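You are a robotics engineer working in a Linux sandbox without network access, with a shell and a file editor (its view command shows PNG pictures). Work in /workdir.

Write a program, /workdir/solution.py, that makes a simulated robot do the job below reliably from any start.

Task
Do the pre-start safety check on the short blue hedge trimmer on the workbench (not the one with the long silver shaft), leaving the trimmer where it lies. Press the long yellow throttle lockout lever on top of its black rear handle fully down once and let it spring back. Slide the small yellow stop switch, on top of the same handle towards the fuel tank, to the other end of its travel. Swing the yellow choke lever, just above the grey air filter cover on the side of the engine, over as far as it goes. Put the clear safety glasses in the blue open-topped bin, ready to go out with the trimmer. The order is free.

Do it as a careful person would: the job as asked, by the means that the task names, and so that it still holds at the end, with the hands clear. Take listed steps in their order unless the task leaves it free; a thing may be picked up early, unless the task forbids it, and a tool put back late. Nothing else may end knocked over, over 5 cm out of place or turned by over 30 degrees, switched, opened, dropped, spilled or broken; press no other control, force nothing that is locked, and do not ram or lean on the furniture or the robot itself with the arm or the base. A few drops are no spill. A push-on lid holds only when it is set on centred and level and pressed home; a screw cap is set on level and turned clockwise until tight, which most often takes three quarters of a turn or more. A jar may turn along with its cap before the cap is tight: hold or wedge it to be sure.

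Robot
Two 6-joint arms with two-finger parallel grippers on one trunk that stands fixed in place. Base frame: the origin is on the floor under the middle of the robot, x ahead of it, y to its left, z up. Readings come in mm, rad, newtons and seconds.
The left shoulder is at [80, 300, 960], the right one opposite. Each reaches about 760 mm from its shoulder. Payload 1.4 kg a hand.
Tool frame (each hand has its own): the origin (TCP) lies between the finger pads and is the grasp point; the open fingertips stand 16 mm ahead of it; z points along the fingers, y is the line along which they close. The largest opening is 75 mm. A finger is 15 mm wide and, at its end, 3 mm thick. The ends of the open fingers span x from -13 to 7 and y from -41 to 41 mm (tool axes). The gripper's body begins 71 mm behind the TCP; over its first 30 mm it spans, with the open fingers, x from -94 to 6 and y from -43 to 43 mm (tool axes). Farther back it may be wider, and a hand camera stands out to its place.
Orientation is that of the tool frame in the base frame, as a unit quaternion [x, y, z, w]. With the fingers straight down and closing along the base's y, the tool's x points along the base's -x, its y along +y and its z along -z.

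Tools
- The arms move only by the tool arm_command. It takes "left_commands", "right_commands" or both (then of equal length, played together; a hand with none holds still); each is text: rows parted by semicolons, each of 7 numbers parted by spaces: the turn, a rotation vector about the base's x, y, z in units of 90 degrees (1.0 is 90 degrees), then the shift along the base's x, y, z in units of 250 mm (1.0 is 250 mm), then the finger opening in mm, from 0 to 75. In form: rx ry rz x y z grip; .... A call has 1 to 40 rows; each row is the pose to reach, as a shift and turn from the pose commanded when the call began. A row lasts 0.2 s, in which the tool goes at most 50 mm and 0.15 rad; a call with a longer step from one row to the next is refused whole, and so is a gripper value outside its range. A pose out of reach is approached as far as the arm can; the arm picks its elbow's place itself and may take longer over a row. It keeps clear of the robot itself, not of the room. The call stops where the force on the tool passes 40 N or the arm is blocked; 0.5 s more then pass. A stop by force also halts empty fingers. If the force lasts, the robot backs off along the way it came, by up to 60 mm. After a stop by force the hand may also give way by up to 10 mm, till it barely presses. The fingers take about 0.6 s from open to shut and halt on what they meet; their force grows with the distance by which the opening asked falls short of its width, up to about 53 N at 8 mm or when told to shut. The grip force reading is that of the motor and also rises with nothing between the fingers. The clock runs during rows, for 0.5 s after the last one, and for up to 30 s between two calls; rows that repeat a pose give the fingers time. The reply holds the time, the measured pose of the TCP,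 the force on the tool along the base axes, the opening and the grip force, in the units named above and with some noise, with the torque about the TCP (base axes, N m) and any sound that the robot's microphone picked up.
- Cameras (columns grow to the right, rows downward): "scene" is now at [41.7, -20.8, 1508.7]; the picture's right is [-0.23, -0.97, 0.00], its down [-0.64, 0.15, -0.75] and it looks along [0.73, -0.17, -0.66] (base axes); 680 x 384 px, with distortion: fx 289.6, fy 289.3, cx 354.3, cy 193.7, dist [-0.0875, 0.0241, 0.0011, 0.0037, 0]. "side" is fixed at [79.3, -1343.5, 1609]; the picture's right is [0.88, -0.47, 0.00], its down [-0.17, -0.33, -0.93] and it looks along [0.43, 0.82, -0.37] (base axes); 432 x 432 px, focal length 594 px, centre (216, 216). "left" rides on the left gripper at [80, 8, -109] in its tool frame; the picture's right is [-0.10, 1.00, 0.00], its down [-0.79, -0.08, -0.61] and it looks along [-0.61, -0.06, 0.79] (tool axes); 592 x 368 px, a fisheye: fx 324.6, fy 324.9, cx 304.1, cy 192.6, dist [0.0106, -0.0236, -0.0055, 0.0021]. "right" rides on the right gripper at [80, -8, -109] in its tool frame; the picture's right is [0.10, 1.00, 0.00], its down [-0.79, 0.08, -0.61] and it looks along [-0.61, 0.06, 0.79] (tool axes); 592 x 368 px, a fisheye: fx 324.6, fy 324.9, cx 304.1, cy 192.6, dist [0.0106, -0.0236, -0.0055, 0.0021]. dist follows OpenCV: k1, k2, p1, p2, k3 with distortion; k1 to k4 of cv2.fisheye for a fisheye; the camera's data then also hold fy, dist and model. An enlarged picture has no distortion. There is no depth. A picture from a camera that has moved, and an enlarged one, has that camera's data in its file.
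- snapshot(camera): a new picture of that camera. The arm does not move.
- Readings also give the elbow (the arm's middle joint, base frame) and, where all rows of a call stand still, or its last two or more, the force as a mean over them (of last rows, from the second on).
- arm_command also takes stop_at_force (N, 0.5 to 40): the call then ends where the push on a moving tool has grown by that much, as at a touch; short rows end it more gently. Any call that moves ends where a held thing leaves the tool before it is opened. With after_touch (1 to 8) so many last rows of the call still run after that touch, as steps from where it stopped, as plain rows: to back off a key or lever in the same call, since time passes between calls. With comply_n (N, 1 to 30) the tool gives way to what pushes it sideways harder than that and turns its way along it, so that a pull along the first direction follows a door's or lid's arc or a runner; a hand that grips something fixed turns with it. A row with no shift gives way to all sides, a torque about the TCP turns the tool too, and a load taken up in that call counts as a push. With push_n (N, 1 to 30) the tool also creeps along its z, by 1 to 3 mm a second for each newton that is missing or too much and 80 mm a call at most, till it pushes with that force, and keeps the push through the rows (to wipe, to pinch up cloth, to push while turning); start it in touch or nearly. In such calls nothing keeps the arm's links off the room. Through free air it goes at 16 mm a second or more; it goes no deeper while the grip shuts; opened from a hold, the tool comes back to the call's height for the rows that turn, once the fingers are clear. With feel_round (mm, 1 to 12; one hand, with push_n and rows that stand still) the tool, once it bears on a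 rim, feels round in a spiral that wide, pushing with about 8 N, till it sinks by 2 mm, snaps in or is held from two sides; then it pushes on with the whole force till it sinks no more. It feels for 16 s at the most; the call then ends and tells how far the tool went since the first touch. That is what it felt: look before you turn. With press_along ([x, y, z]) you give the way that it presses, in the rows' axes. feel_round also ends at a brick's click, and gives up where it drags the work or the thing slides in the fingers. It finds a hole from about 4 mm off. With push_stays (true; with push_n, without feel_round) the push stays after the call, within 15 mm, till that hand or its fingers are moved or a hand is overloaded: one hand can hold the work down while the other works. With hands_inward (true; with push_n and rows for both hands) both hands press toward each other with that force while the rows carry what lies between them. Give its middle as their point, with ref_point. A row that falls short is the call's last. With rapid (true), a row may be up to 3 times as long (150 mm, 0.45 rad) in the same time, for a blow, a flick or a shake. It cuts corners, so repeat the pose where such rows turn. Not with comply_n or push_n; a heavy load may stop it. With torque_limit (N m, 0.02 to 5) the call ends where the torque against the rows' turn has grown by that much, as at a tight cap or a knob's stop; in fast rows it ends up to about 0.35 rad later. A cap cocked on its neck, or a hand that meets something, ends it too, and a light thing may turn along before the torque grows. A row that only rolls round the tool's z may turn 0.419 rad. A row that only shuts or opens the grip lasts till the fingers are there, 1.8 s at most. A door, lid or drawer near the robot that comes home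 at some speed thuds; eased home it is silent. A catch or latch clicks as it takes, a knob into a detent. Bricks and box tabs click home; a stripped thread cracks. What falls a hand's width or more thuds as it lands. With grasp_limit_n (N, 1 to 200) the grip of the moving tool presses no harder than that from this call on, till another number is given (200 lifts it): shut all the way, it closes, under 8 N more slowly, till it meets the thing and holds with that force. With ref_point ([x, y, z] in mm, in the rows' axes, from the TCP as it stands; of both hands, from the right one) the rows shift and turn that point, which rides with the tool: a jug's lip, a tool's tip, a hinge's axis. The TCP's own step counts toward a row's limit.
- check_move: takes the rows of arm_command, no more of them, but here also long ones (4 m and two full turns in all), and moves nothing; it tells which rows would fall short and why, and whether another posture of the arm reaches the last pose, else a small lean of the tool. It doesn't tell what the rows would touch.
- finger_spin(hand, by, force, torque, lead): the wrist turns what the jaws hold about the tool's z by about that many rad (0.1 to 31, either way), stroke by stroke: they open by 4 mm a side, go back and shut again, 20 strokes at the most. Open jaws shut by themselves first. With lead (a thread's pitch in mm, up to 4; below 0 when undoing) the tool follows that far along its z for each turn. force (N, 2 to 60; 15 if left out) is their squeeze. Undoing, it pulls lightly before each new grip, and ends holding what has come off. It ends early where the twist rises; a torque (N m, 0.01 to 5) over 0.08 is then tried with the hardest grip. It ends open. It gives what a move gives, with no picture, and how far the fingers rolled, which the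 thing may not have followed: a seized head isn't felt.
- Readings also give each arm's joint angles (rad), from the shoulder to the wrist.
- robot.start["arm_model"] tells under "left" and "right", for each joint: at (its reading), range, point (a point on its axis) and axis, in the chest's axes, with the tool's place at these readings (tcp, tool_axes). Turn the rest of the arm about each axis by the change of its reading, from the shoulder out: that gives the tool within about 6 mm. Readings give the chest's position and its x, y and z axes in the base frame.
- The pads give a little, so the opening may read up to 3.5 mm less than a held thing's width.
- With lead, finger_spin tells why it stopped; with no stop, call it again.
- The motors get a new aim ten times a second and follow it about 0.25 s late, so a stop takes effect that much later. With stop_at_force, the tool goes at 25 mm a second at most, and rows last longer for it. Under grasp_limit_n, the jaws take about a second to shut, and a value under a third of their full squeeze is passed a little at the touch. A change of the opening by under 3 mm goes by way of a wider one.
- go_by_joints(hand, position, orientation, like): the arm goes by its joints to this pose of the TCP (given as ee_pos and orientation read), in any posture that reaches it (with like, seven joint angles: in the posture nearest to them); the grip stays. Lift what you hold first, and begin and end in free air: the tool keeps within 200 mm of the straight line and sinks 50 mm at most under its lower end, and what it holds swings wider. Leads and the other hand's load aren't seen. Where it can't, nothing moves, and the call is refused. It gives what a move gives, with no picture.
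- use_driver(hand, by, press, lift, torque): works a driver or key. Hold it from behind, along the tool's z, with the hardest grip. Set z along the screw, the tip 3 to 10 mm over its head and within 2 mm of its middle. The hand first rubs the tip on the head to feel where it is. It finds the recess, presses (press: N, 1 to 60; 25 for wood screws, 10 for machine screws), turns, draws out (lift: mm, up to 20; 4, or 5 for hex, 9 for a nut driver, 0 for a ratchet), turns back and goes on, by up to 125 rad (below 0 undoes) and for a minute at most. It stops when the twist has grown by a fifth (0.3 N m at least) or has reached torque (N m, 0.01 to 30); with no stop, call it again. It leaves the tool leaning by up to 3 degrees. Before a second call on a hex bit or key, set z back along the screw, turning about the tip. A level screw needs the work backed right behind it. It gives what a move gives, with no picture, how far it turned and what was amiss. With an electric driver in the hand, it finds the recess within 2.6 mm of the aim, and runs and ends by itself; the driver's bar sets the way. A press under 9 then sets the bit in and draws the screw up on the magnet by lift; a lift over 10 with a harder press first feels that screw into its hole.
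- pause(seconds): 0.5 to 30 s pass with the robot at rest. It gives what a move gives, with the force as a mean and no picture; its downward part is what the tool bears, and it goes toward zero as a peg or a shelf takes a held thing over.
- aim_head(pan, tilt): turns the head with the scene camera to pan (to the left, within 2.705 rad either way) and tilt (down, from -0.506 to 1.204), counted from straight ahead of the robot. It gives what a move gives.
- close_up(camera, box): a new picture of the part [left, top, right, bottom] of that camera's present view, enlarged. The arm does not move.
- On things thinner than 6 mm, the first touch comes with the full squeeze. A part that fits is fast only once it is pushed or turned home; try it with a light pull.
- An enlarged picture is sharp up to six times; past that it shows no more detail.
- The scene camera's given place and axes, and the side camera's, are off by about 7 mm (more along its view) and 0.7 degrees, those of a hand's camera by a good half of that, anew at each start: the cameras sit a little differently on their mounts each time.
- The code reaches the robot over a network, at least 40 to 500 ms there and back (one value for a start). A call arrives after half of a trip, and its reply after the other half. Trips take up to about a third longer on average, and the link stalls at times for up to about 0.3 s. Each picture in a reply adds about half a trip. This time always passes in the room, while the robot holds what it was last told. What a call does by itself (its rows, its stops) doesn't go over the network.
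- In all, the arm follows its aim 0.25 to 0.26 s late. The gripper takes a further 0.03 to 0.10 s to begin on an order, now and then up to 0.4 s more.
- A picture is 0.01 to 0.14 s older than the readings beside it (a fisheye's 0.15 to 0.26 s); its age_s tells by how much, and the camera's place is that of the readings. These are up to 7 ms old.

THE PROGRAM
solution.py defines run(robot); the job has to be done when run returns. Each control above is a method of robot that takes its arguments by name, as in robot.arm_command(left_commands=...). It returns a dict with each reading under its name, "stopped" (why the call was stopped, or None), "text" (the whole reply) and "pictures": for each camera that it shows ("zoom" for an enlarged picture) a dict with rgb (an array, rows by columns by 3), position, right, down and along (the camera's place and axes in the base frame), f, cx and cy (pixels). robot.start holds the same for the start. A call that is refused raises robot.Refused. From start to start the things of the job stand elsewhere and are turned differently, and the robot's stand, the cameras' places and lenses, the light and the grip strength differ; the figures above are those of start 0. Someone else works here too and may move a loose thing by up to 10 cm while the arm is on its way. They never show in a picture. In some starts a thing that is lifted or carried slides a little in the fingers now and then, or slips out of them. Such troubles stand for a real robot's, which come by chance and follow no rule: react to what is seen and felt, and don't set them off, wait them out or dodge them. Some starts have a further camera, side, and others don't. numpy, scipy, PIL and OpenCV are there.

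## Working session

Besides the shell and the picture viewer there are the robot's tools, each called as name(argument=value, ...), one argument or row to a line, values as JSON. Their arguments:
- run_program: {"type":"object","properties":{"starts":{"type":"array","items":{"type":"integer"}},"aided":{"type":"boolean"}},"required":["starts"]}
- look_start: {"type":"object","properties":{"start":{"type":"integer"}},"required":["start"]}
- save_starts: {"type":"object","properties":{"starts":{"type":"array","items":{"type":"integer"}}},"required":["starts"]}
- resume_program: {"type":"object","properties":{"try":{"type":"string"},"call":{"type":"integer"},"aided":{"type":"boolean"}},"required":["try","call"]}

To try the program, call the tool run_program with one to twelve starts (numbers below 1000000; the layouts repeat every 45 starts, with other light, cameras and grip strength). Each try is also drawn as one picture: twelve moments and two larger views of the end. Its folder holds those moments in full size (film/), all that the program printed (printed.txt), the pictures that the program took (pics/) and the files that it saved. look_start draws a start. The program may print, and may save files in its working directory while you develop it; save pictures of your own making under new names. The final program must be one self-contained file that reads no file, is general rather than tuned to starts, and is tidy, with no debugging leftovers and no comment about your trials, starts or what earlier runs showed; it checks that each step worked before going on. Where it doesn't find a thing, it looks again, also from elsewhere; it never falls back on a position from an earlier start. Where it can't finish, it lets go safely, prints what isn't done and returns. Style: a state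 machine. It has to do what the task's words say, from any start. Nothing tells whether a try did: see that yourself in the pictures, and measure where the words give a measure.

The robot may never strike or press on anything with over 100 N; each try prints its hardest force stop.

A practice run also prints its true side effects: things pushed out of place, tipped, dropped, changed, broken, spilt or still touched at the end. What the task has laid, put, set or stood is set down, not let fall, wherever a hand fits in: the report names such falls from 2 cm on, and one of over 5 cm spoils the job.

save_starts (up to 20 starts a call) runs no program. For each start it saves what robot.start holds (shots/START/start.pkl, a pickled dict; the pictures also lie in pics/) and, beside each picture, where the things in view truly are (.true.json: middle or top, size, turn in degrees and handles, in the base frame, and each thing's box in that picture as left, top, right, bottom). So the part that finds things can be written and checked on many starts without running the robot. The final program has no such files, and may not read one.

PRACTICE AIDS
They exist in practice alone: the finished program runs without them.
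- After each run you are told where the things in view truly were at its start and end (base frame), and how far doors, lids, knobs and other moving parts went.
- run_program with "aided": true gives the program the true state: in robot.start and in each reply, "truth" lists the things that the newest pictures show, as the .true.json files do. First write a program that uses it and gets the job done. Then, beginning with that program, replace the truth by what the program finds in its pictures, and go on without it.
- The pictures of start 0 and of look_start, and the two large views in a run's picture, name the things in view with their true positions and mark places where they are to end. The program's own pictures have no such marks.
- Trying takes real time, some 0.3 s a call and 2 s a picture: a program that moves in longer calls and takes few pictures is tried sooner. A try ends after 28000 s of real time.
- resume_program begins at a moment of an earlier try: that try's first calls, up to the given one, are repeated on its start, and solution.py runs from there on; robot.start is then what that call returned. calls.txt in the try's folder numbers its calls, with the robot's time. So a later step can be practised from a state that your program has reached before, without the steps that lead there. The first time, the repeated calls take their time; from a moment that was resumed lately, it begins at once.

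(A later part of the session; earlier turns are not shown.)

View /workdir/runs/085_start905/film.png

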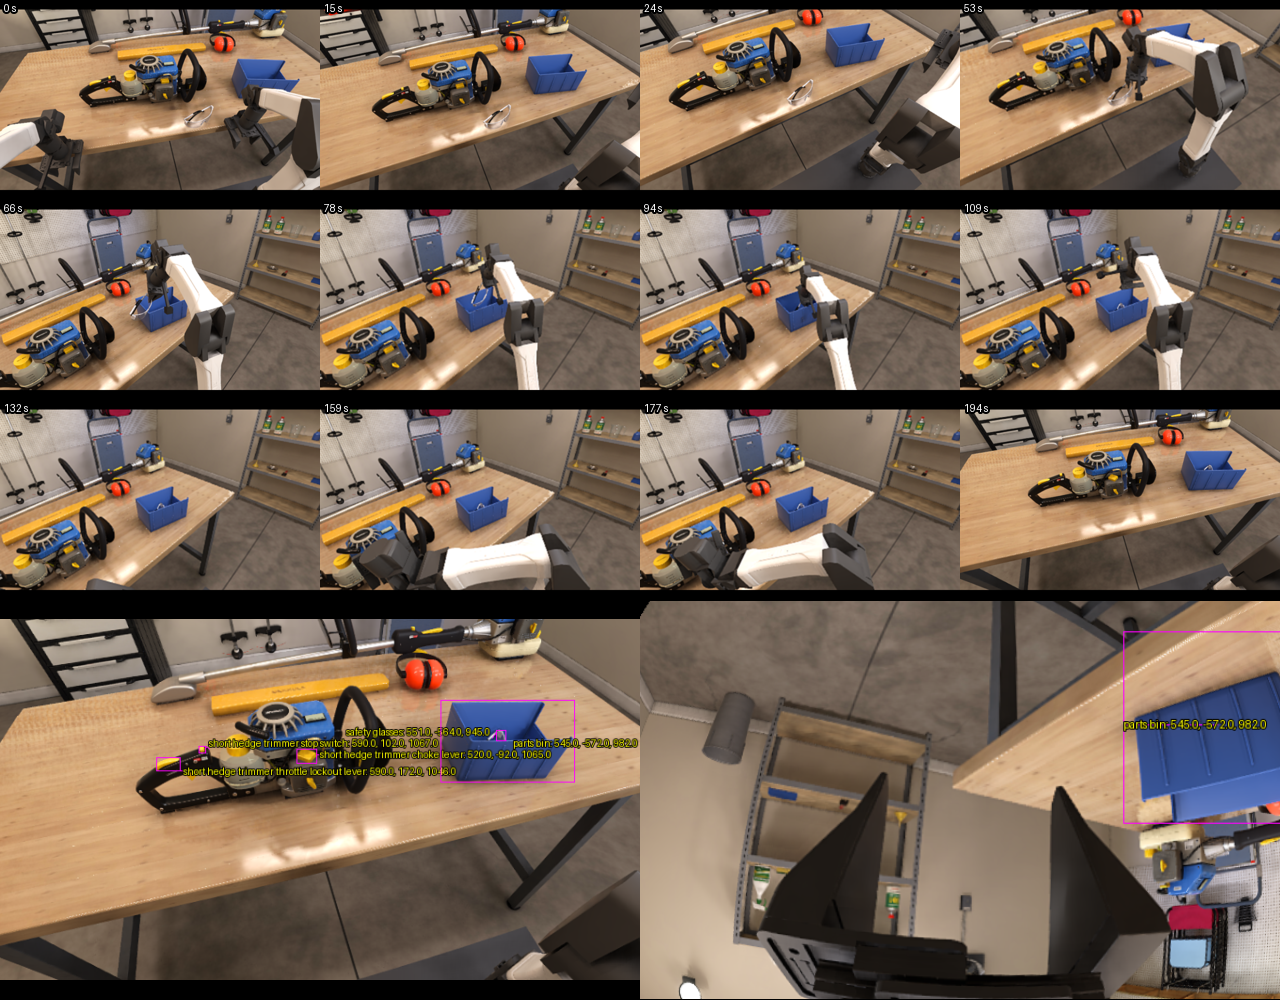

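run_program(
  starts=[1013,1034,1014,1018,1021,912,913,914,915,916,917,918],
  aided=false,
)

```text
start 1013: the program ran to its end; ended at 343 s after 163 calls; force stops 0; side effects: none; picture: runs/086_start1013/film.png
truly, at the start (base frame, mm): short hedge trimmer throttle lockout lever middle [740.0, 298.0, 1046.0], turned to -0.0 degrees (shut 0.0, open 9.0); short hedge trimmer stop switch middle [740.0, 239.0, 1065.0], slid to -0.0 (shut 0.0, open 11.0); short hedge trimmer choke lever middle [678.0, 27.0, 1065.0], turned to 0.0 degrees (shut 0.0, open 45.0); safety glasses middle [552.0, -105.0, 941.0], turned 73.0 degrees; parts bin middle [773.0, -396.0, 982.0], turned 109.0 degrees; safety glasses left temple middle [522.0, -100.0, 947.0], turned to -0.0 degrees (shut 0.0, open 88.0); safety glasses right temple middle [531.0, -94.0, 947.0], turned to 0.0 degrees (shut 0.0, open 88.0); short hedge trimmer throttle trigger middle [740.0, 260.0, 1012.0], turned to -0.0 degrees (shut 0.0, open 22.0); short hedge trimmer primer bulb middle [682.0, 86.0, 995.0], slid to -0.0 (shut 0.0, open 6.0); short hedge trimmer filter cover knob middle [636.0, 33.0, 1023.0], turned to 0.0 degrees (shut 0.0, open 90.0); short hedge trimmer air filter cover middle [651.0, 33.0, 1024.0], turned to 0.0 degrees (shut 0.0, open 100.0); short hedge trimmer fuel cap middle [740.0, 158.0, 1062.0], turned -90.0 degrees; short hedge trimmer starter handle middle [695.0, 123.0, 1123.0], slid to -0.0 (shut 0.0, open 450.0); short hedge trimmer spark plug boot middle [705.0, -42.0, 1036.0], turned to -0.0 degrees (shut 0.0, open 38.0); short hedge trimmer middle [742.0, 114.0, 1024.0], turned -90.0 degrees
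truly, at the end (base frame, mm): short hedge trimmer throttle lockout lever middle [740.0, 298.0, 1046.0], turned to -0.0 degrees (shut 0.0, open 9.0); short hedge trimmer stop switch middle [740.0, 228.0, 1067.0], slid to 11.0 (shut 0.0, open 11.0); short hedge trimmer choke lever middle [670.0, 34.0, 1065.0], turned to 45.0 degrees (shut 0.0, open 45.0); safety glasses middle [758.0, -393.0, 945.0], turned 179.0 degrees; parts bin middle [743.0, -392.0, 982.0], turned 111.0 degrees
truly, parts that move: short hedge trimmer throttle lockout lever turns from 0 (shut) to 9 (open) degrees: -0 at the start, -0 to 9 on the way, -0 at the end; short hedge trimmer stop switch slides from 0 (shut) to 11 (open) mm: -0 at the start, -0 to 11 on the way, 11 at the end; short hedge trimmer choke lever turns from 0 (shut) to 45 (open) degrees: 0 at the start, 0 to 45 on the way, 45 at the end; safety glasses left temple turns from 0 (shut) to 88 (open) degrees: -0 at the start, -0 to 2.2 on the way, 1.3 at the end; safety glasses right temple turns from 0 (shut) to 88 (open) degrees: 0 at the start, 0 to 2.4 on the way, 1.3 at the end; short hedge trimmer throttle trigger turns from 0 (shut) to 22 (open) degrees: -0 at the start, -0 to -0 on the way, -0 at the end; short hedge trimmer primer bulb slides from 0 (shut) to 6 (open) mm: -0 at the start, -0 to -0 on the way, -0 at the end; short hedge trimmer filter cover knob turns from 0 (shut) to 90 (open) degrees: 0 at the start, 0 to 0 on the way, 0 at the end
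The whole job is done.

start 1034: the program ran to its end; ended at 315 s after 161 calls; force stops 0; side effects: none; picture: runs/086_start1034/film.png
truly, at the start (base frame, mm): short hedge trimmer throttle lockout lever middle [733.0, 320.0, 1046.0], turned to -0.0 degrees (shut 0.0, open 9.0); short hedge trimmer stop switch middle [733.0, 261.0, 1065.0], slid to -0.0 (shut 0.0, open 11.0); short hedge trimmer choke lever middle [671.0, 49.0, 1065.0], turned to 0.0 degrees (shut 0.0, open 45.0); safety glasses middle [711.0, -202.0, 941.0], turned -169.0 degrees; parts bin middle [716.0, -388.0, 982.0], turned 6.0 degrees; safety glasses right temple middle [712.0, -226.0, 947.0], turned to -0.0 degrees (shut 0.0, open 88.0); safety glasses left temple middle [722.0, -231.0, 947.0], turned to -0.0 degrees (shut 0.0, open 88.0); short hedge trimmer primer bulb middle [675.0, 108.0, 995.0], slid to -0.0 (shut 0.0, open 6.0); short hedge trimmer throttle trigger middle [733.0, 282.0, 1012.0], turned to -0.0 degrees (shut 0.0, open 22.0); short hedge trimmer filter cover knob middle [629.0, 55.0, 1023.0], turned to 0.0 degrees (shut 0.0, open 90.0); short hedge trimmer air filter cover middle [644.0, 55.0, 1024.0], turned to 0.0 degrees (shut 0.0, open 100.0); short hedge trimmer fuel cap middle [733.0, 180.0, 1062.0], turned -90.0 degrees; short hedge trimmer starter handle middle [688.0, 145.0, 1123.0], slid to -0.0 (shut 0.0, open 450.0); short hedge trimmer middle [735.0, 136.0, 1024.0], turned -90.0 degrees; short hedge trimmer spark plug boot middle [698.0, -20.0, 1036.0], turned to -0.0 degrees (shut 0.0, open 38.0)
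truly, at the end (base frame, mm): short hedge trimmer throttle lockout lever middle [733.0, 320.0, 1046.0], turned to -0.0 degrees (shut 0.0, open 9.0); short hedge trimmer stop switch middle [733.0, 250.0, 1067.0], slid to 11.0 (shut 0.0, open 11.0); short hedge trimmer choke lever middle [663.0, 56.0, 1065.0], turned to 45.0 degrees (shut 0.0, open 45.0); safety glasses middle [707.0, -400.0, 945.0], turned -90.0 degrees; parts bin middle [685.0, -399.0, 982.0], turned 7.0 degrees
truly, parts that move: short hedge trimmer throttle lockout lever turns from 0 (shut) to 9 (open) degrees: -0 at the start, -0 to 9 on the way, -0 at the end; short hedge trimmer stop switch slides from 0 (shut) to 11 (open) mm: -0 at the start, -0 to 11 on the way, 11 at the end; short hedge trimmer choke lever turns from 0 (shut) to 45 (open) degrees: 0 at the start, 0 to 45 on the way, 45 at the end; safety glasses right temple turns from 0 (shut) to 88 (open) degrees: -0 at the start, -0 to 1.2 on the way, 0.1 at the end; safety glasses left temple turns from 0 (shut) to 88 (open) degrees: -0 at the start, -0 to 0.6 on the way, -0 at the end; short hedge trimmer primer bulb slides from 0 (shut) to 6 (open) mm: -0 at the start, -0 to -0 on the way, -0 at the end; short hedge trimmer throttle trigger turns from 0 (shut) to 22 (open) degrees: -0 at the start, -0 to -0 on the way, -0 at the end; short hedge trimmer filter cover knob turns from 0 (shut) to 90 (open) degrees: 0 at the start, 0 to 0 on the way, 0 at the end
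The whole job is done.

start 1014: the program ran to its end; ended at 263 s after 138 calls; force stops 0; side effects: none; picture: runs/086_start1014/film.png
truly, at the start (base frame, mm): short hedge trimmer throttle lockout lever middle [690.0, 263.0, 1046.0], turned to -0.0 degrees (shut 0.0, open 9.0); short hedge trimmer stop switch middle [690.0, 204.0, 1065.0], slid to -0.0 (shut 0.0, open 11.0); short hedge trimmer choke lever middle [628.0, -8.0, 1065.0], turned to 0.0 degrees (shut 0.0, open 45.0); safety glasses middle [494.0, -108.0, 941.0], turned -97.0 degrees; parts bin middle [714.0, -461.0, 982.0], turned -15.0 degrees; safety glasses right temple middle [517.0, -115.0, 947.0], turned to -0.0 degrees (shut 0.0, open 88.0); safety glasses left temple middle [525.0, -107.0, 947.0], turned to -0.0 degrees (shut 0.0, open 88.0); short hedge trimmer throttle trigger middle [690.0, 225.0, 1012.0], turned to -0.0 degrees (shut 0.0, open 22.0); short hedge trimmer primer bulb middle [632.0, 51.0, 995.0], slid to -0.0 (shut 0.0, open 6.0); short hedge trimmer spark plug boot middle [655.0, -77.0, 1036.0], turned to -0.0 degrees (shut 0.0, open 38.0); short hedge trimmer filter cover knob middle [586.0, -2.0, 1023.0], turned to 0.0 degrees (shut 0.0, open 90.0); short hedge trimmer fuel cap middle [690.0, 123.0, 1062.0], turned -90.0 degrees; short hedge trimmer air filter cover middle [601.0, -2.0, 1024.0], turned to 0.0 degrees (shut 0.0, open 100.0); short hedge trimmer starter handle middle [645.0, 88.0, 1123.0], slid to -0.0 (shut 0.0, open 450.0); short hedge trimmer middle [692.0, 79.0, 1024.0], turned -90.0 degrees
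truly, at the end (base frame, mm): short hedge trimmer throttle lockout lever middle [690.0, 263.0, 1046.0], turned to -0.0 degrees (shut 0.0, open 9.0); short hedge trimmer stop switch middle [690.0, 193.0, 1067.0], slid to 11.0 (shut 0.0, open 11.0); short hedge trimmer choke lever middle [620.0, -1.0, 1065.0], turned to 45.0 degrees (shut 0.0, open 45.0); safety glasses middle [680.0, -513.0, 944.0], turned -59.0 degrees; parts bin middle [679.0, -468.0, 982.0], turned -14.0 degrees
truly, parts that move: short hedge trimmer throttle lockout lever turns from 0 (shut) to 9 (open) degrees: -0 at the start, -0 to 9 on the way, -0 at the end; short hedge trimmer stop switch slides from 0 (shut) to 11 (open) mm: -0 at the start, -0 to 11 on the way, 11 at the end; short hedge trimmer choke lever turns from 0 (shut) to 45 (open) degrees: 0 at the start, 0 to 45 on the way, 45 at the end; safety glasses right temple turns from 0 (shut) to 88 (open) degrees: -0 at the start, -0 to 0.4 on the way, -0 at the end; safety glasses left temple turns from 0 (shut) to 88 (open) degrees: -0 at the start, -0 to -0 on the way, -0 at the end; short hedge trimmer throttle trigger turns from 0 (shut) to 22 (open) degrees: -0 at the start, -0 to -0 on the way, -0 at the end; short hedge trimmer primer bulb slides from 0 (shut) to 6 (open) mm: -0 at the start, -0 to -0 on the way, -0 at the end; short hedge trimmer spark plug boot turns from 0 (shut) to 38 (open) degrees: -0 at the start, -0 to -0 on the way, -0 at the end
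The whole job is done.

start 1018: the program ran to its end; ended at 218 s after 140 calls; force stops 0; side effects: none; picture: runs/086_start1018/film.png
truly, at the start (base frame, mm): short hedge trimmer throttle lockout lever middle [740.0, 337.0, 1046.0], turned to -0.0 degrees (shut 0.0, open 9.0); short hedge trimmer stop switch middle [740.0, 278.0, 1065.0], slid to -0.0 (shut 0.0, open 11.0); short hedge trimmer choke lever middle [678.0, 66.0, 1065.0], turned to 0.0 degrees (shut 0.0, open 45.0); safety glasses middle [566.0, -120.0, 941.0], turned -116.0 degrees; parts bin middle [727.0, -383.0, 982.0], turned 157.0 degrees; safety glasses right temple middle [586.0, -135.0, 947.0], turned to -0.0 degrees (shut 0.0, open 88.0); safety glasses left temple middle [596.0, -130.0, 947.0], turned to -0.0 degrees (shut 0.0, open 88.0); short hedge trimmer primer bulb middle [682.0, 125.0, 995.0], slid to -0.0 (shut 0.0, open 6.0); short hedge trimmer filter cover knob middle [636.0, 72.0, 1023.0], turned to 0.0 degrees (shut 0.0, open 90.0); short hedge trimmer throttle trigger middle [740.0, 299.0, 1012.0], turned to -0.0 degrees (shut 0.0, open 22.0); short hedge trimmer air filter cover middle [651.0, 72.0, 1024.0], turned to 0.0 degrees (shut 0.0, open 100.0); short hedge trimmer fuel cap middle [740.0, 197.0, 1062.0], turned -90.0 degrees; short hedge trimmer starter handle middle [695.0, 162.0, 1123.0], slid to -0.0 (shut 0.0, open 450.0); short hedge trimmer middle [742.0, 153.0, 1024.0], turned -90.0 degrees
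truly, at the end (base frame, mm): short hedge trimmer throttle lockout lever middle [740.0, 337.0, 1046.0], turned to -0.0 degrees (shut 0.0, open 9.0); short hedge trimmer stop switch middle [740.0, 267.0, 1067.0], slid to 11.0 (shut 0.0, open 11.0); short hedge trimmer choke lever middle [670.0, 73.0, 1065.0], turned to 45.0 degrees (shut 0.0, open 45.0); safety glasses middle [683.0, -427.0, 944.0], turned -58.0 degrees; parts bin middle [697.0, -378.0, 982.0], turned 156.0 degrees
truly, parts that move: short hedge trimmer throttle lockout lever turns from 0 (shut) to 9 (open) degrees: -0 at the start, -0 to 9 on the way, -0 at the end; short hedge trimmer stop switch slides from 0 (shut) to 11 (open) mm: -0 at the start, -0 to 11 on the way, 11 at the end; short hedge trimmer choke lever turns from 0 (shut) to 45 (open) degrees: 0 at the start, 0 to 45 on the way, 45 at the end; safety glasses right temple turns from 0 (shut) to 88 (open) degrees: -0 at the start, -0 to 0.3 on the way, -0 at the end; safety glasses left temple turns from 0 (shut) to 88 (open) degrees: -0 at the start, -0 to -0 on the way, -0 at the end; short hedge trimmer primer bulb slides from 0 (shut) to 6 (open) mm: -0 at the start, -0 to -0 on the way, -0 at the end; short hedge trimmer filter cover knob turns from 0 (shut) to 90 (open) degrees: 0 at the start, 0 to 0 on the way, 0 at the end; short hedge trimmer throttle trigger turns from 0 (shut) to 22 (open) degrees: -0 at the start, -0 to -0 on the way, -0 at the end
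The whole job is done.

start 1021: the program ran to its end; ended at 232 s after 136 calls; force stops 0; side effects: none; picture: runs/086_start1021/film.png
truly, at the start (base frame, mm): short hedge trimmer throttle lockout lever middle [740.0, 143.0, 1046.0], turned to -0.0 degrees (shut 0.0, open 9.0); short hedge trimmer stop switch middle [740.0, 84.0, 1065.0], slid to -0.0 (shut 0.0, open 11.0); short hedge trimmer choke lever middle [678.0, -128.0, 1065.0], turned to 0.0 degrees (shut 0.0, open 45.0); safety glasses middle [557.0, -389.0, 941.0], turned -103.0 degrees; parts bin middle [734.0, -474.0, 982.0], turned -173.0 degrees; safety glasses right temple middle [579.0, -399.0, 947.0], turned to -0.0 degrees (shut 0.0, open 88.0); safety glasses left temple middle [588.0, -392.0, 947.0], turned to -0.0 degrees (shut 0.0, open 88.0); short hedge trimmer filter cover knob middle [636.0, -122.0, 1023.0], turned to 0.0 degrees (shut 0.0, open 90.0); short hedge trimmer air filter cover middle [651.0, -122.0, 1024.0], turned to 0.0 degrees (shut 0.0, open 100.0); short hedge trimmer spark plug boot middle [705.0, -197.0, 1036.0], turned to -0.0 degrees (shut 0.0, open 38.0); short hedge trimmer primer bulb middle [682.0, -69.0, 995.0], slid to -0.0 (shut 0.0, open 6.0); short hedge trimmer throttle trigger middle [740.0, 105.0, 1012.0], turned to -0.0 degrees (shut 0.0, open 22.0); short hedge trimmer middle [742.0, -41.0, 1024.0], turned -90.0 degrees
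truly, at the end (base frame, mm): short hedge trimmer throttle lockout lever middle [740.0, 143.0, 1046.0], turned to -0.0 degrees (shut 0.0, open 9.0); short hedge trimmer stop switch middle [740.0, 73.0, 1067.0], slid to 11.0 (shut 0.0, open 11.0); short hedge trimmer choke lever middle [670.0, -121.0, 1065.0], turned to 45.0 degrees (shut 0.0, open 45.0); safety glasses middle [768.0, -478.0, 945.0], turned -83.0 degrees; parts bin middle [735.0, -474.0, 982.0], turned -173.0 degrees
truly, parts that move: short hedge trimmer throttle lockout lever turns from 0 (shut) to 9 (open) degrees: -0 at the start, -0 to 9 on the way, -0 at the end; short hedge trimmer stop switch slides from 0 (shut) to 11 (open) mm: -0 at the start, -0 to 11 on the way, 11 at the end; short hedge trimmer choke lever turns from 0 (shut) to 45 (open) degrees: 0 at the start, 0 to 45 on the way, 45 at the end; safety glasses right temple turns from 0 (shut) to 88 (open) degrees: -0 at the start, -0 to 0.7 on the way, 0 at the end; safety glasses left temple turns from 0 (shut) to 88 (open) degrees: -0 at the start, -0 to -0 on the way, -0 at the end; short hedge trimmer filter cover knob turns from 0 (shut) to 90 (open) degrees: 0 at the start, 0 to 0 on the way, 0 at the end; short hedge trimmer air filter cover turns from 0 (shut) to 100 (open) degrees: 0 at the start, 0 to 0.5 on the way, 0.5 at the end; short hedge trimmer spark plug boot turns from 0 (shut) to 38 (open) degrees: -0 at the start, -0 to -0 on the way, -0 at the end
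The whole job is done.

start 912: the program ran to its end; ended at 184 s after 121 calls; force stops 0; side effects: none; picture: runs/086_start912/film.png
truly, at the start (base frame, mm): short hedge trimmer throttle lockout lever middle [640.0, 139.0, 1046.0], turned to -0.0 degrees (shut 0.0, open 9.0); short hedge trimmer stop switch middle [640.0, 80.0, 1065.0], slid to -0.0 (shut 0.0, open 11.0); short hedge trimmer choke lever middle [578.0, -132.0, 1065.0], turned to 0.0 degrees (shut 0.0, open 45.0); safety glasses middle [502.0, -357.0, 941.0], turned 174.0 degrees; parts bin middle [548.0, -526.0, 982.0], turned 180.0 degrees; safety glasses right temple middle [495.0, -380.0, 947.0], turned to -0.0 degrees (shut 0.0, open 88.0); safety glasses left temple middle [503.0, -388.0, 947.0], turned to -0.0 degrees (shut 0.0, open 88.0); short hedge trimmer filter cover knob middle [536.0, -126.0, 1023.0], turned to 0.0 degrees (shut 0.0, open 90.0); short hedge trimmer air filter cover middle [551.0, -126.0, 1024.0], turned to 0.0 degrees (shut 0.0, open 100.0); short hedge trimmer spark plug boot middle [605.0, -201.0, 1036.0], turned to -0.0 degrees (shut 0.0, open 38.0); short hedge trimmer primer bulb middle [582.0, -73.0, 995.0], slid to -0.0 (shut 0.0, open 6.0); short hedge trimmer throttle trigger middle [640.0, 101.0, 1012.0], turned to -0.0 degrees (shut 0.0, open 22.0); short hedge trimmer middle [642.0, -45.0, 1024.0], turned -90.0 degrees
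truly, at the end (base frame, mm): short hedge trimmer throttle lockout lever middle [640.0, 139.0, 1046.0], turned to -0.0 degrees (shut 0.0, open 9.0); short hedge trimmer stop switch middle [640.0, 69.0, 1067.0], slid to 11.0 (shut 0.0, open 11.0); short hedge trimmer choke lever middle [570.0, -125.0, 1065.0], turned to 45.0 degrees (shut 0.0, open 45.0); safety glasses middle [558.0, -532.0, 945.0], turned 74.0 degrees; parts bin middle [548.0, -526.0, 982.0], turned 180.0 degrees; safety glasses left temple middle [528.0, -527.0, 951.0], turned to -0.0 degrees (shut 0.0, open 88.0); safety glasses right temple middle [537.0, -521.0, 951.0], turned to -0.0 degrees (shut 0.0, open 88.0)
truly, parts that move: short hedge trimmer throttle lockout lever turns from 0 (shut) to 9 (open) degrees: -0 at the start, -0 to 9 on the way, -0 at the end; short hedge trimmer stop switch slides from 0 (shut) to 11 (open) mm: -0 at the start, -0 to 11 on the way, 11 at the end; short hedge trimmer choke lever turns from 0 (shut) to 45 (open) degrees: 0 at the start, 0 to 45 on the way, 45 at the end; safety glasses right temple turns from 0 (shut) to 88 (open) degrees: -0 at the start, -0 to 0.2 on the way, -0 at the end; safety glasses left temple turns from 0 (shut) to 88 (open) degrees: -0 at the start, -0 to 0.3 on the way, -0 at the end; short hedge trimmer filter cover knob turns from 0 (shut) to 90 (open) degrees: 0 at the start, 0 to 0 on the way, 0 at the end; short hedge trimmer air filter cover turns from 0 (shut) to 100 (open) degrees: 0 at the start, 0 to 0 on the way, 0 at the end; short hedge trimmer spark plug boot turns from 0 (shut) to 38 (open) degrees: -0 at the start, -0 to -0 on the way, -0 at the end
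The whole job is done.

start 913: the program ran to its end; ended at 196 s after 113 calls; force stops 0; side effects: none; picture: runs/086_start913/film.png
truly, at the start (base frame, mm): short hedge trimmer throttle lockout lever middle [690.0, 293.0, 1046.0], turned to -0.0 degrees (shut 0.0, open 9.0); short hedge trimmer stop switch middle [690.0, 234.0, 1065.0], slid to -0.0 (shut 0.0, open 11.0); short hedge trimmer choke lever middle [628.0, 22.0, 1065.0], turned to 0.0 degrees (shut 0.0, open 45.0); safety glasses middle [561.0, -157.0, 941.0], turned -90.0 degrees; parts bin middle [598.0, -358.0, 982.0], turned 114.0 degrees; safety glasses right temple middle [585.0, -161.0, 947.0], turned to -0.0 degrees (shut 0.0, open 88.0); short hedge trimmer throttle trigger middle [690.0, 255.0, 1012.0], turned to -0.0 degrees (shut 0.0, open 22.0); safety glasses left temple middle [592.0, -152.0, 947.0], turned to -0.0 degrees (shut 0.0, open 88.0); short hedge trimmer primer bulb middle [632.0, 81.0, 995.0], slid to -0.0 (shut 0.0, open 6.0); short hedge trimmer filter cover knob middle [586.0, 28.0, 1023.0], turned to 0.0 degrees (shut 0.0, open 90.0); short hedge trimmer air filter cover middle [601.0, 28.0, 1024.0], turned to 0.0 degrees (shut 0.0, open 100.0); short hedge trimmer fuel cap middle [690.0, 153.0, 1062.0], turned -90.0 degrees; short hedge trimmer starter handle middle [645.0, 118.0, 1123.0], slid to -0.0 (shut 0.0, open 450.0); short hedge trimmer middle [692.0, 109.0, 1024.0], turned -90.0 degrees
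truly, at the end (base frame, mm): short hedge trimmer throttle lockout lever middle [690.0, 293.0, 1046.0], turned to -0.0 degrees (shut 0.0, open 9.0); short hedge trimmer stop switch middle [690.0, 223.0, 1067.0], slid to 11.0 (shut 0.0, open 11.0); short hedge trimmer choke lever middle [620.0, 29.0, 1065.0], turned to 45.0 degrees (shut 0.0, open 45.0); safety glasses middle [630.0, -329.0, 945.0], turned 30.0 degrees; parts bin middle [598.0, -358.0, 982.0], turned 114.0 degrees
truly, parts that move: short hedge trimmer throttle lockout lever turns from 0 (shut) to 9 (open) degrees: -0 at the start, -0 to 9 on the way, -0 at the end; short hedge trimmer stop switch slides from 0 (shut) to 11 (open) mm: -0 at the start, -0 to 11 on the way, 11 at the end; short hedge trimmer choke lever turns from 0 (shut) to 45 (open) degrees: 0 at the start, 0 to 45 on the way, 45 at the end; safety glasses right temple turns from 0 (shut) to 88 (open) degrees: -0 at the start, -0 to 0.2 on the way, 0 at the end; short hedge trimmer throttle trigger turns from 0 (shut) to 22 (open) degrees: -0 at the start, -0 to -0 on the way, -0 at the end; safety glasses left temple turns from 0 (shut) to 88 (open) degrees: -0 at the start, -0 to 0.1 on the way, -0 at the end; short hedge trimmer primer bulb slides from 0 (shut) to 6 (open) mm: -0 at the start, -0 to -0 on the way, -0 at the end; short hedge trimmer filter cover knob turns from 0 (shut) to 90 (open) degrees: 0 at the start, 0 to 0 on the way, 0 at the end
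The whole job is done.

start 914: the program ran to its end; ended at 173 s after 114 calls; force stops 0; side effects: none; picture: runs/086_start914/film.png
truly, at the start (base frame, mm): short hedge trimmer throttle lockout lever middle [590.0, 164.0, 1046.0], turned to -0.0 degrees (shut 0.0, open 9.0); short hedge trimmer stop switch middle [590.0, 105.0, 1065.0], slid to -0.0 (shut 0.0, open 11.0); short hedge trimmer choke lever middle [528.0, -107.0, 1065.0], turned to 0.0 degrees (shut 0.0, open 45.0); safety glasses middle [389.0, -211.0, 941.0], turned -91.0 degrees; parts bin middle [489.0, -496.0, 982.0], turned -113.0 degrees; safety glasses right temple middle [413.0, -216.0, 947.0], turned to 0.0 degrees (shut 0.0, open 88.0); safety glasses left temple middle [420.0, -207.0, 947.0], turned to 0.0 degrees (shut 0.0, open 88.0); short hedge trimmer throttle trigger middle [590.0, 126.0, 1012.0], turned to -0.0 degrees (shut 0.0, open 22.0); short hedge trimmer fuel cap middle [590.0, 24.0, 1062.0], turned -90.0 degrees; short hedge trimmer starter handle middle [545.0, -11.0, 1123.0], slid to -0.0 (shut 0.0, open 450.0); short hedge trimmer primer bulb middle [532.0, -48.0, 995.0], slid to -0.0 (shut 0.0, open 6.0); short hedge trimmer spark plug boot middle [555.0, -176.0, 1036.0], turned to -0.0 degrees (shut 0.0, open 38.0); short hedge trimmer filter cover knob middle [486.0, -101.0, 1023.0], turned to 0.0 degrees (shut 0.0, open 90.0); short hedge trimmer air filter cover middle [501.0, -101.0, 1024.0], turned to 0.0 degrees (shut 0.0, open 100.0)
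truly, at the end (base frame, mm): short hedge trimmer throttle lockout lever middle [590.0, 164.0, 1046.0], turned to -0.0 degrees (shut 0.0, open 9.0); short hedge trimmer stop switch middle [590.0, 94.0, 1067.0], slid to 11.0 (shut 0.0, open 11.0); short hedge trimmer choke lever middle [520.0, -100.0, 1065.0], turned to 45.0 degrees (shut 0.0, open 45.0); safety glasses middle [451.0, -497.0, 945.0], turned 169.0 degrees; parts bin middle [489.0, -496.0, 982.0], turned -113.0 degrees; safety glasses right temple middle [443.0, -519.0, 951.0], turned to -0.0 degrees (shut 0.0, open 88.0); safety glasses left temple middle [450.0, -528.0, 951.0], turned to -0.0 degrees (shut 0.0, open 88.0)
truly, parts that move: short hedge trimmer throttle lockout lever turns from 0 (shut) to 9 (open) degrees: -0 at the start, -0 to 9 on the way, -0 at the end; short hedge trimmer stop switch slides from 0 (shut) to 11 (open) mm: -0 at the start, -0 to 11 on the way, 11 at the end; short hedge trimmer choke lever turns from 0 (shut) to 45 (open) degrees: 0 at the start, 0 to 45 on the way, 45 at the end; safety glasses right temple turns from 0 (shut) to 88 (open) degrees: 0 at the start, 0 to 0.1 on the way, -0 at the end; safety glasses left temple turns from 0 (shut) to 88 (open) degrees: 0 at the start, 0 to 0.6 on the way, -0 at the end; short hedge trimmer throttle trigger turns from 0 (shut) to 22 (open) degrees: -0 at the start, -0 to -0 on the way, -0 at the end; short hedge trimmer starter handle slides from 0 (shut) to 450 (open) mm: -0 at the start, -0 to -0 on the way, -0 at the end; short hedge trimmer primer bulb slides from 0 (shut) to 6 (open) mm: -0 at the start, -0 to -0 on the way, -0 at the end
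The whole job is done.

start 915: the program ran to its end; ended at 174 s after 108 calls; force stops 0; side effects: none; picture: runs/086_start915/film.png
truly, at the start (base frame, mm): short hedge trimmer throttle lockout lever middle [679.0, -438.0, 1046.0], turned to -0.0 degrees (shut 0.0, open 9.0); short hedge trimmer stop switch middle [637.0, -480.0, 1065.0], slid to -0.0 (shut 0.0, open 11.0); short hedge trimmer choke lever middle [444.0, -586.0, 1065.0], turned to 0.0 degrees (shut 0.0, open 45.0); safety glasses middle [300.0, -580.0, 941.0], turned 23.0 degrees; parts bin middle [167.0, -877.0, 982.0], turned 112.0 degrees; short hedge trimmer air filter cover middle [429.0, -563.0, 1024.0], turned to 0.0 degrees (shut 0.0, open 100.0); short hedge trimmer primer bulb middle [488.0, -547.0, 995.0], slid to -0.0 (shut 0.0, open 6.0); short hedge trimmer middle [550.0, -570.0, 1024.0], turned -135.0 degrees; short hedge trimmer starter handle middle [524.0, -531.0, 1123.0], slid to -0.0 (shut 0.0, open 450.0); short hedge trimmer spark plug boot middle [414.0, -654.0, 1036.0], turned to -0.0 degrees (shut 0.0, open 38.0); short hedge trimmer throttle trigger middle [652.0, -465.0, 1012.0], turned to -0.0 degrees (shut 0.0, open 22.0); short hedge trimmer fuel cap middle [580.0, -537.0, 1062.0], turned -135.0 degrees
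truly, at the end (base frame, mm): short hedge trimmer throttle lockout lever middle [679.0, -438.0, 1046.0], turned to -0.0 degrees (shut 0.0, open 9.0); short hedge trimmer stop switch middle [629.0, -488.0, 1067.0], slid to 11.0 (shut 0.0, open 11.0); short hedge trimmer choke lever middle [443.0, -575.0, 1065.0], turned to 45.0 degrees (shut 0.0, open 45.0); safety glasses middle [206.0, -861.0, 964.0], turned 125.0 degrees; parts bin middle [167.0, -877.0, 982.0], turned 112.0 degrees; short hedge trimmer filter cover knob middle [418.0, -552.0, 1023.0], turned to 0.0 degrees (shut 0.0, open 90.0); short hedge trimmer air filter cover middle [429.0, -563.0, 1024.0], turned to 0.0 degrees (shut 0.0, open 100.0); short hedge trimmer starter handle middle [524.0, -531.0, 1123.0], slid to -0.0 (shut 0.0, open 450.0); short hedge trimmer primer bulb middle [488.0, -547.0, 995.0], slid to -0.0 (shut 0.0, open 6.0)
truly, parts that move: short hedge trimmer throttle lockout lever turns from 0 (shut) to 9 (open) degrees: -0 at the start, -0 to 9 on the way, -0 at the end; short hedge trimmer stop switch slides from 0 (shut) to 11 (open) mm: -0 at the start, -0 to 11 on the way, 11 at the end; short hedge trimmer choke lever turns from 0 (shut) to 45 (open) degrees: 0 at the start, 0 to 45 on the way, 45 at the end; short hedge trimmer air filter cover turns from 0 (shut) to 100 (open) degrees: 0 at the start, 0 to 0 on the way, 0 at the end; short hedge trimmer primer bulb slides from 0 (shut) to 6 (open) mm: -0 at the start, -0 to -0 on the way, -0 at the end; short hedge trimmer starter handle slides from 0 (shut) to 450 (open) mm: -0 at the start, -0 to -0 on the way, -0 at the end; short hedge trimmer spark plug boot turns from 0 (shut) to 38 (open) degrees: -0 at the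 start, -0 to -0 on the way, -0 at the end; short hedge trimmer throttle trigger turns from 0 (shut) to 22 (open) degrees: -0 at the start, -0 to -0 on the way, -0 at the end
The whole job is done.

start 916: the program ran to its end; ended at 196 s after 112 calls; force stops 0; side effects: none; picture: runs/086_start916/film.png
truly, at the start (base frame, mm): short hedge trimmer throttle lockout lever middle [540.0, 234.0, 1046.0], turned to -0.0 degrees (shut 0.0, open 9.0); short hedge trimmer stop switch middle [540.0, 175.0, 1065.0], slid to -0.0 (shut 0.0, open 11.0); short hedge trimmer choke lever middle [478.0, -37.0, 1065.0], turned to 0.0 degrees (shut 0.0, open 45.0); safety glasses middle [411.0, -216.0, 941.0], turned -90.0 degrees; parts bin middle [533.0, -445.0, 982.0], turned -116.0 degrees; short hedge trimmer throttle trigger middle [540.0, 196.0, 1012.0], turned to -0.0 degrees (shut 0.0, open 22.0); short hedge trimmer fuel cap middle [540.0, 94.0, 1062.0], turned -90.0 degrees; short hedge trimmer starter handle middle [495.0, 59.0, 1123.0], slid to -0.0 (shut 0.0, open 450.0); safety glasses right temple middle [435.0, -220.0, 947.0], turned to -0.0 degrees (shut 0.0, open 88.0); short hedge trimmer primer bulb middle [482.0, 22.0, 995.0], slid to -0.0 (shut 0.0, open 6.0); safety glasses left temple middle [442.0, -211.0, 947.0], turned to -0.0 degrees (shut 0.0, open 88.0); short hedge trimmer filter cover knob middle [436.0, -31.0, 1023.0], turned to 0.0 degrees (shut 0.0, open 90.0); short hedge trimmer air filter cover middle [451.0, -31.0, 1024.0], turned to 0.0 degrees (shut 0.0, open 100.0); short hedge trimmer middle [542.0, 50.0, 1024.0], turned -90.0 degrees; short hedge trimmer spark plug boot middle [505.0, -106.0, 1036.0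], turned to -0.0 degrees (shut 0.0, open 38.0)
truly, at the end (base frame, mm): short hedge trimmer throttle lockout lever middle [540.0, 234.0, 1046.0], turned to -0.0 degrees (shut 0.0, open 9.0); short hedge trimmer stop switch middle [540.0, 164.0, 1067.0], slid to 11.0 (shut 0.0, open 11.0); short hedge trimmer choke lever middle [470.0, -30.0, 1065.0], turned to 45.0 degrees (shut 0.0, open 45.0); safety glasses middle [524.0, -426.0, 945.0], turned -34.0 degrees; parts bin middle [533.0, -445.0, 982.0], turned -116.0 degrees
truly, parts that move: short hedge trimmer throttle lockout lever turns from 0 (shut) to 9 (open) degrees: -0 at the start, -0 to 9 on the way, -0 at the end; short hedge trimmer stop switch slides from 0 (shut) to 11 (open) mm: -0 at the start, -0 to 11 on the way, 11 at the end; short hedge trimmer choke lever turns from 0 (shut) to 45 (open) degrees: 0 at the start, 0 to 45 on the way, 45 at the end; short hedge trimmer throttle trigger turns from 0 (shut) to 22 (open) degrees: -0 at the start, -0 to -0 on the way, -0 at the end; short hedge trimmer starter handle slides from 0 (shut) to 450 (open) mm: -0 at the start, -0 to -0 on the way, -0 at the end; safety glasses right temple turns from 0 (shut) to 88 (open) degrees: -0 at the start, -0 to -0 on the way, -0 at the end; short hedge trimmer primer bulb slides from 0 (shut) to 6 (open) mm: -0 at the start, -0 to -0 on the way, -0 at the end; safety glasses left temple turns from 0 (shut) to 88 (open) degrees: -0 at the start, -0 to -0 on the way, 0 at the end
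The whole job is done.

start 917: the program ran to its end; ended at 187 s after 114 calls; force stops 0; side effects: none; picture: runs/086_start917/film.png
truly, at the start (base frame, mm): short hedge trimmer throttle lockout lever middle [590.0, 246.0, 1046.0], turned to -0.0 degrees (shut 0.0, open 9.0); short hedge trimmer stop switch middle [590.0, 187.0, 1065.0], slid to -0.0 (shut 0.0, open 11.0); short hedge trimmer choke lever middle [528.0, -25.0, 1065.0], turned to 0.0 degrees (shut 0.0, open 45.0); safety glasses middle [431.0, -154.0, 941.0], turned 89.0 degrees; parts bin middle [542.0, -413.0, 982.0], turned -99.0 degrees; safety glasses left temple middle [400.0, -158.0, 947.0], turned to -0.0 degrees (shut 0.0, open 88.0); safety glasses right temple middle [407.0, -149.0, 947.0], turned to -0.0 degrees (shut 0.0, open 88.0); short hedge trimmer throttle trigger middle [590.0, 208.0, 1012.0], turned to -0.0 degrees (shut 0.0, open 22.0); short hedge trimmer filter cover knob middle [486.0, -19.0, 1023.0], turned to 0.0 degrees (shut 0.0, open 90.0); short hedge trimmer spark plug boot middle [555.0, -94.0, 1036.0], turned to -0.0 degrees (shut 0.0, open 38.0); short hedge trimmer air filter cover middle [501.0, -19.0, 1024.0], turned to 0.0 degrees (shut 0.0, open 100.0); short hedge trimmer primer bulb middle [532.0, 34.0, 995.0], slid to -0.0 (shut 0.0, open 6.0); short hedge trimmer fuel cap middle [590.0, 106.0, 1062.0], turned -90.0 degrees; short hedge trimmer middle [592.0, 62.0, 1024.0], turned -90.0 degrees; short hedge trimmer starter handle middle [545.0, 71.0, 1123.0], slid to -0.0 (shut 0.0, open 450.0)
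truly, at the end (base frame, mm): short hedge trimmer throttle lockout lever middle [590.0, 246.0, 1046.0], turned to -0.0 degrees (shut 0.0, open 9.0); short hedge trimmer stop switch middle [590.0, 176.0, 1067.0], slid to 11.0 (shut 0.0, open 11.0); short hedge trimmer choke lever middle [520.0, -18.0, 1065.0], turned to 45.0 degrees (shut 0.0, open 45.0); safety glasses middle [561.0, -414.0, 945.0], turned 11.0 degrees; parts bin middle [542.0, -413.0, 982.0], turned -99.0 degrees
truly, parts that move: short hedge trimmer throttle lockout lever turns from 0 (shut) to 9 (open) degrees: -0 at the start, -0 to 9 on the way, -0 at the end; short hedge trimmer stop switch slides from 0 (shut) to 11 (open) mm: -0 at the start, -0 to 11 on the way, 11 at the end; short hedge trimmer choke lever turns from 0 (shut) to 45 (open) degrees: 0 at the start, 0 to 45 on the way, 45 at the end; safety glasses left temple turns from 0 (shut) to 88 (open) degrees: -0 at the start, -0 to 0.3 on the way, 0.1 at the end; safety glasses right temple turns from 0 (shut) to 88 (open) degrees: -0 at the start, -0 to 0.2 on the way, -0 at the end; short hedge trimmer throttle trigger turns from 0 (shut) to 22 (open) degrees: -0 at the start, -0 to -0 on the way, -0 at the end; short hedge trimmer filter cover knob turns from 0 (shut) to 90 (open) degrees: 0 at the start, 0 to 0 on the way, 0 at the end; short hedge trimmer spark plug boot turns from 0 (shut) to 38 (open) degrees: -0 at the start, -0 to -0 on the way, -0 at the end
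The whole job is done.

start 918: the program ran to its end; ended at 207 s after 132 calls; force stops 0; side effects: none; picture: runs/086_start918/film.png
truly, at the start (base frame, mm): short hedge trimmer throttle lockout lever middle [627.0, 520.0, 1046.0], turned to -0.0 degrees (shut 0.0, open 9.0); short hedge trimmer stop switch middle [627.0, 461.0, 1065.0], slid to -0.0 (shut 0.0, open 11.0); short hedge trimmer choke lever middle [565.0, 249.0, 1065.0], turned to 0.0 degrees (shut 0.0, open 45.0); safety glasses middle [498.0, 70.0, 941.0], turned -90.0 degrees; parts bin middle [638.0, -194.0, 982.0], turned -146.0 degrees; short hedge trimmer filter cover knob middle [523.0, 255.0, 1023.0], turned to 0.0 degrees (shut 0.0, open 90.0); short hedge trimmer air filter cover middle [538.0, 255.0, 1024.0], turned to 0.0 degrees (shut 0.0, open 100.0); safety glasses left temple middle [529.0, 75.0, 947.0], turned to -0.0 degrees (shut 0.0, open 88.0); safety glasses right temple middle [522.0, 66.0, 947.0], turned to -0.0 degrees (shut 0.0, open 88.0); short hedge trimmer spark plug boot middle [592.0, 180.0, 1036.0], turned to -0.0 degrees (shut 0.0, open 38.0); short hedge trimmer middle [629.0, 336.0, 1024.0], turned -90.0 degrees; short hedge trimmer starter handle middle [582.0, 345.0, 1123.0], slid to -0.0 (shut 0.0, open 450.0); short hedge trimmer fuel cap middle [627.0, 380.0, 1062.0], turned -90.0 degrees; short hedge trimmer throttle trigger middle [627.0, 482.0, 1012.0], turned to -0.0 degrees (shut 0.0, open 22.0)
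truly, at the end (base frame, mm): short hedge trimmer throttle lockout lever middle [627.0, 520.0, 1046.0], turned to -0.0 degrees (shut 0.0, open 9.0); short hedge trimmer stop switch middle [627.0, 450.0, 1067.0], slid to 11.0 (shut 0.0, open 11.0); short hedge trimmer choke lever middle [557.0, 256.0, 1065.0], turned to 45.0 degrees (shut 0.0, open 45.0); safety glasses middle [652.0, -174.0, 945.0], turned 161.0 degrees; parts bin middle [638.0, -194.0, 982.0], turned -146.0 degrees
truly, parts that move: short hedge trimmer throttle lockout lever turns from 0 (shut) to 9 (open) degrees: -0 at the start, -0 to 9 on the way, -0 at the end; short hedge trimmer stop switch slides from 0 (shut) to 11 (open) mm: -0 at the start, -0 to 11 on the way, 11 at the end; short hedge trimmer choke lever turns from 0 (shut) to 45 (open) degrees: 0 at the start, 0 to 45 on the way, 45 at the end; short hedge trimmer filter cover knob turns from 0 (shut) to 90 (open) degrees: 0 at the start, 0 to 0 on the way, 0 at the end; short hedge trimmer air filter cover turns from 0 (shut) to 100 (open) degrees: 0 at the start, 0 to 0 on the way, 0 at the end; safety glasses left temple turns from 0 (shut) to 88 (open) degrees: -0 at the start, -0 to -0 on the way, -0 at the end; safety glasses right temple turns from 0 (shut) to 88 (open) degrees: -0 at the start, -0 to -0 on the way, 0 at the end; short hedge trimmer spark plug boot turns from 0 (shut) to 38 (open) degrees: -0 at the start, -0 to -0 on the way, -0 at the end
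Trouble: the glasses could not be recognised from the hand.
The whole job is done.
```

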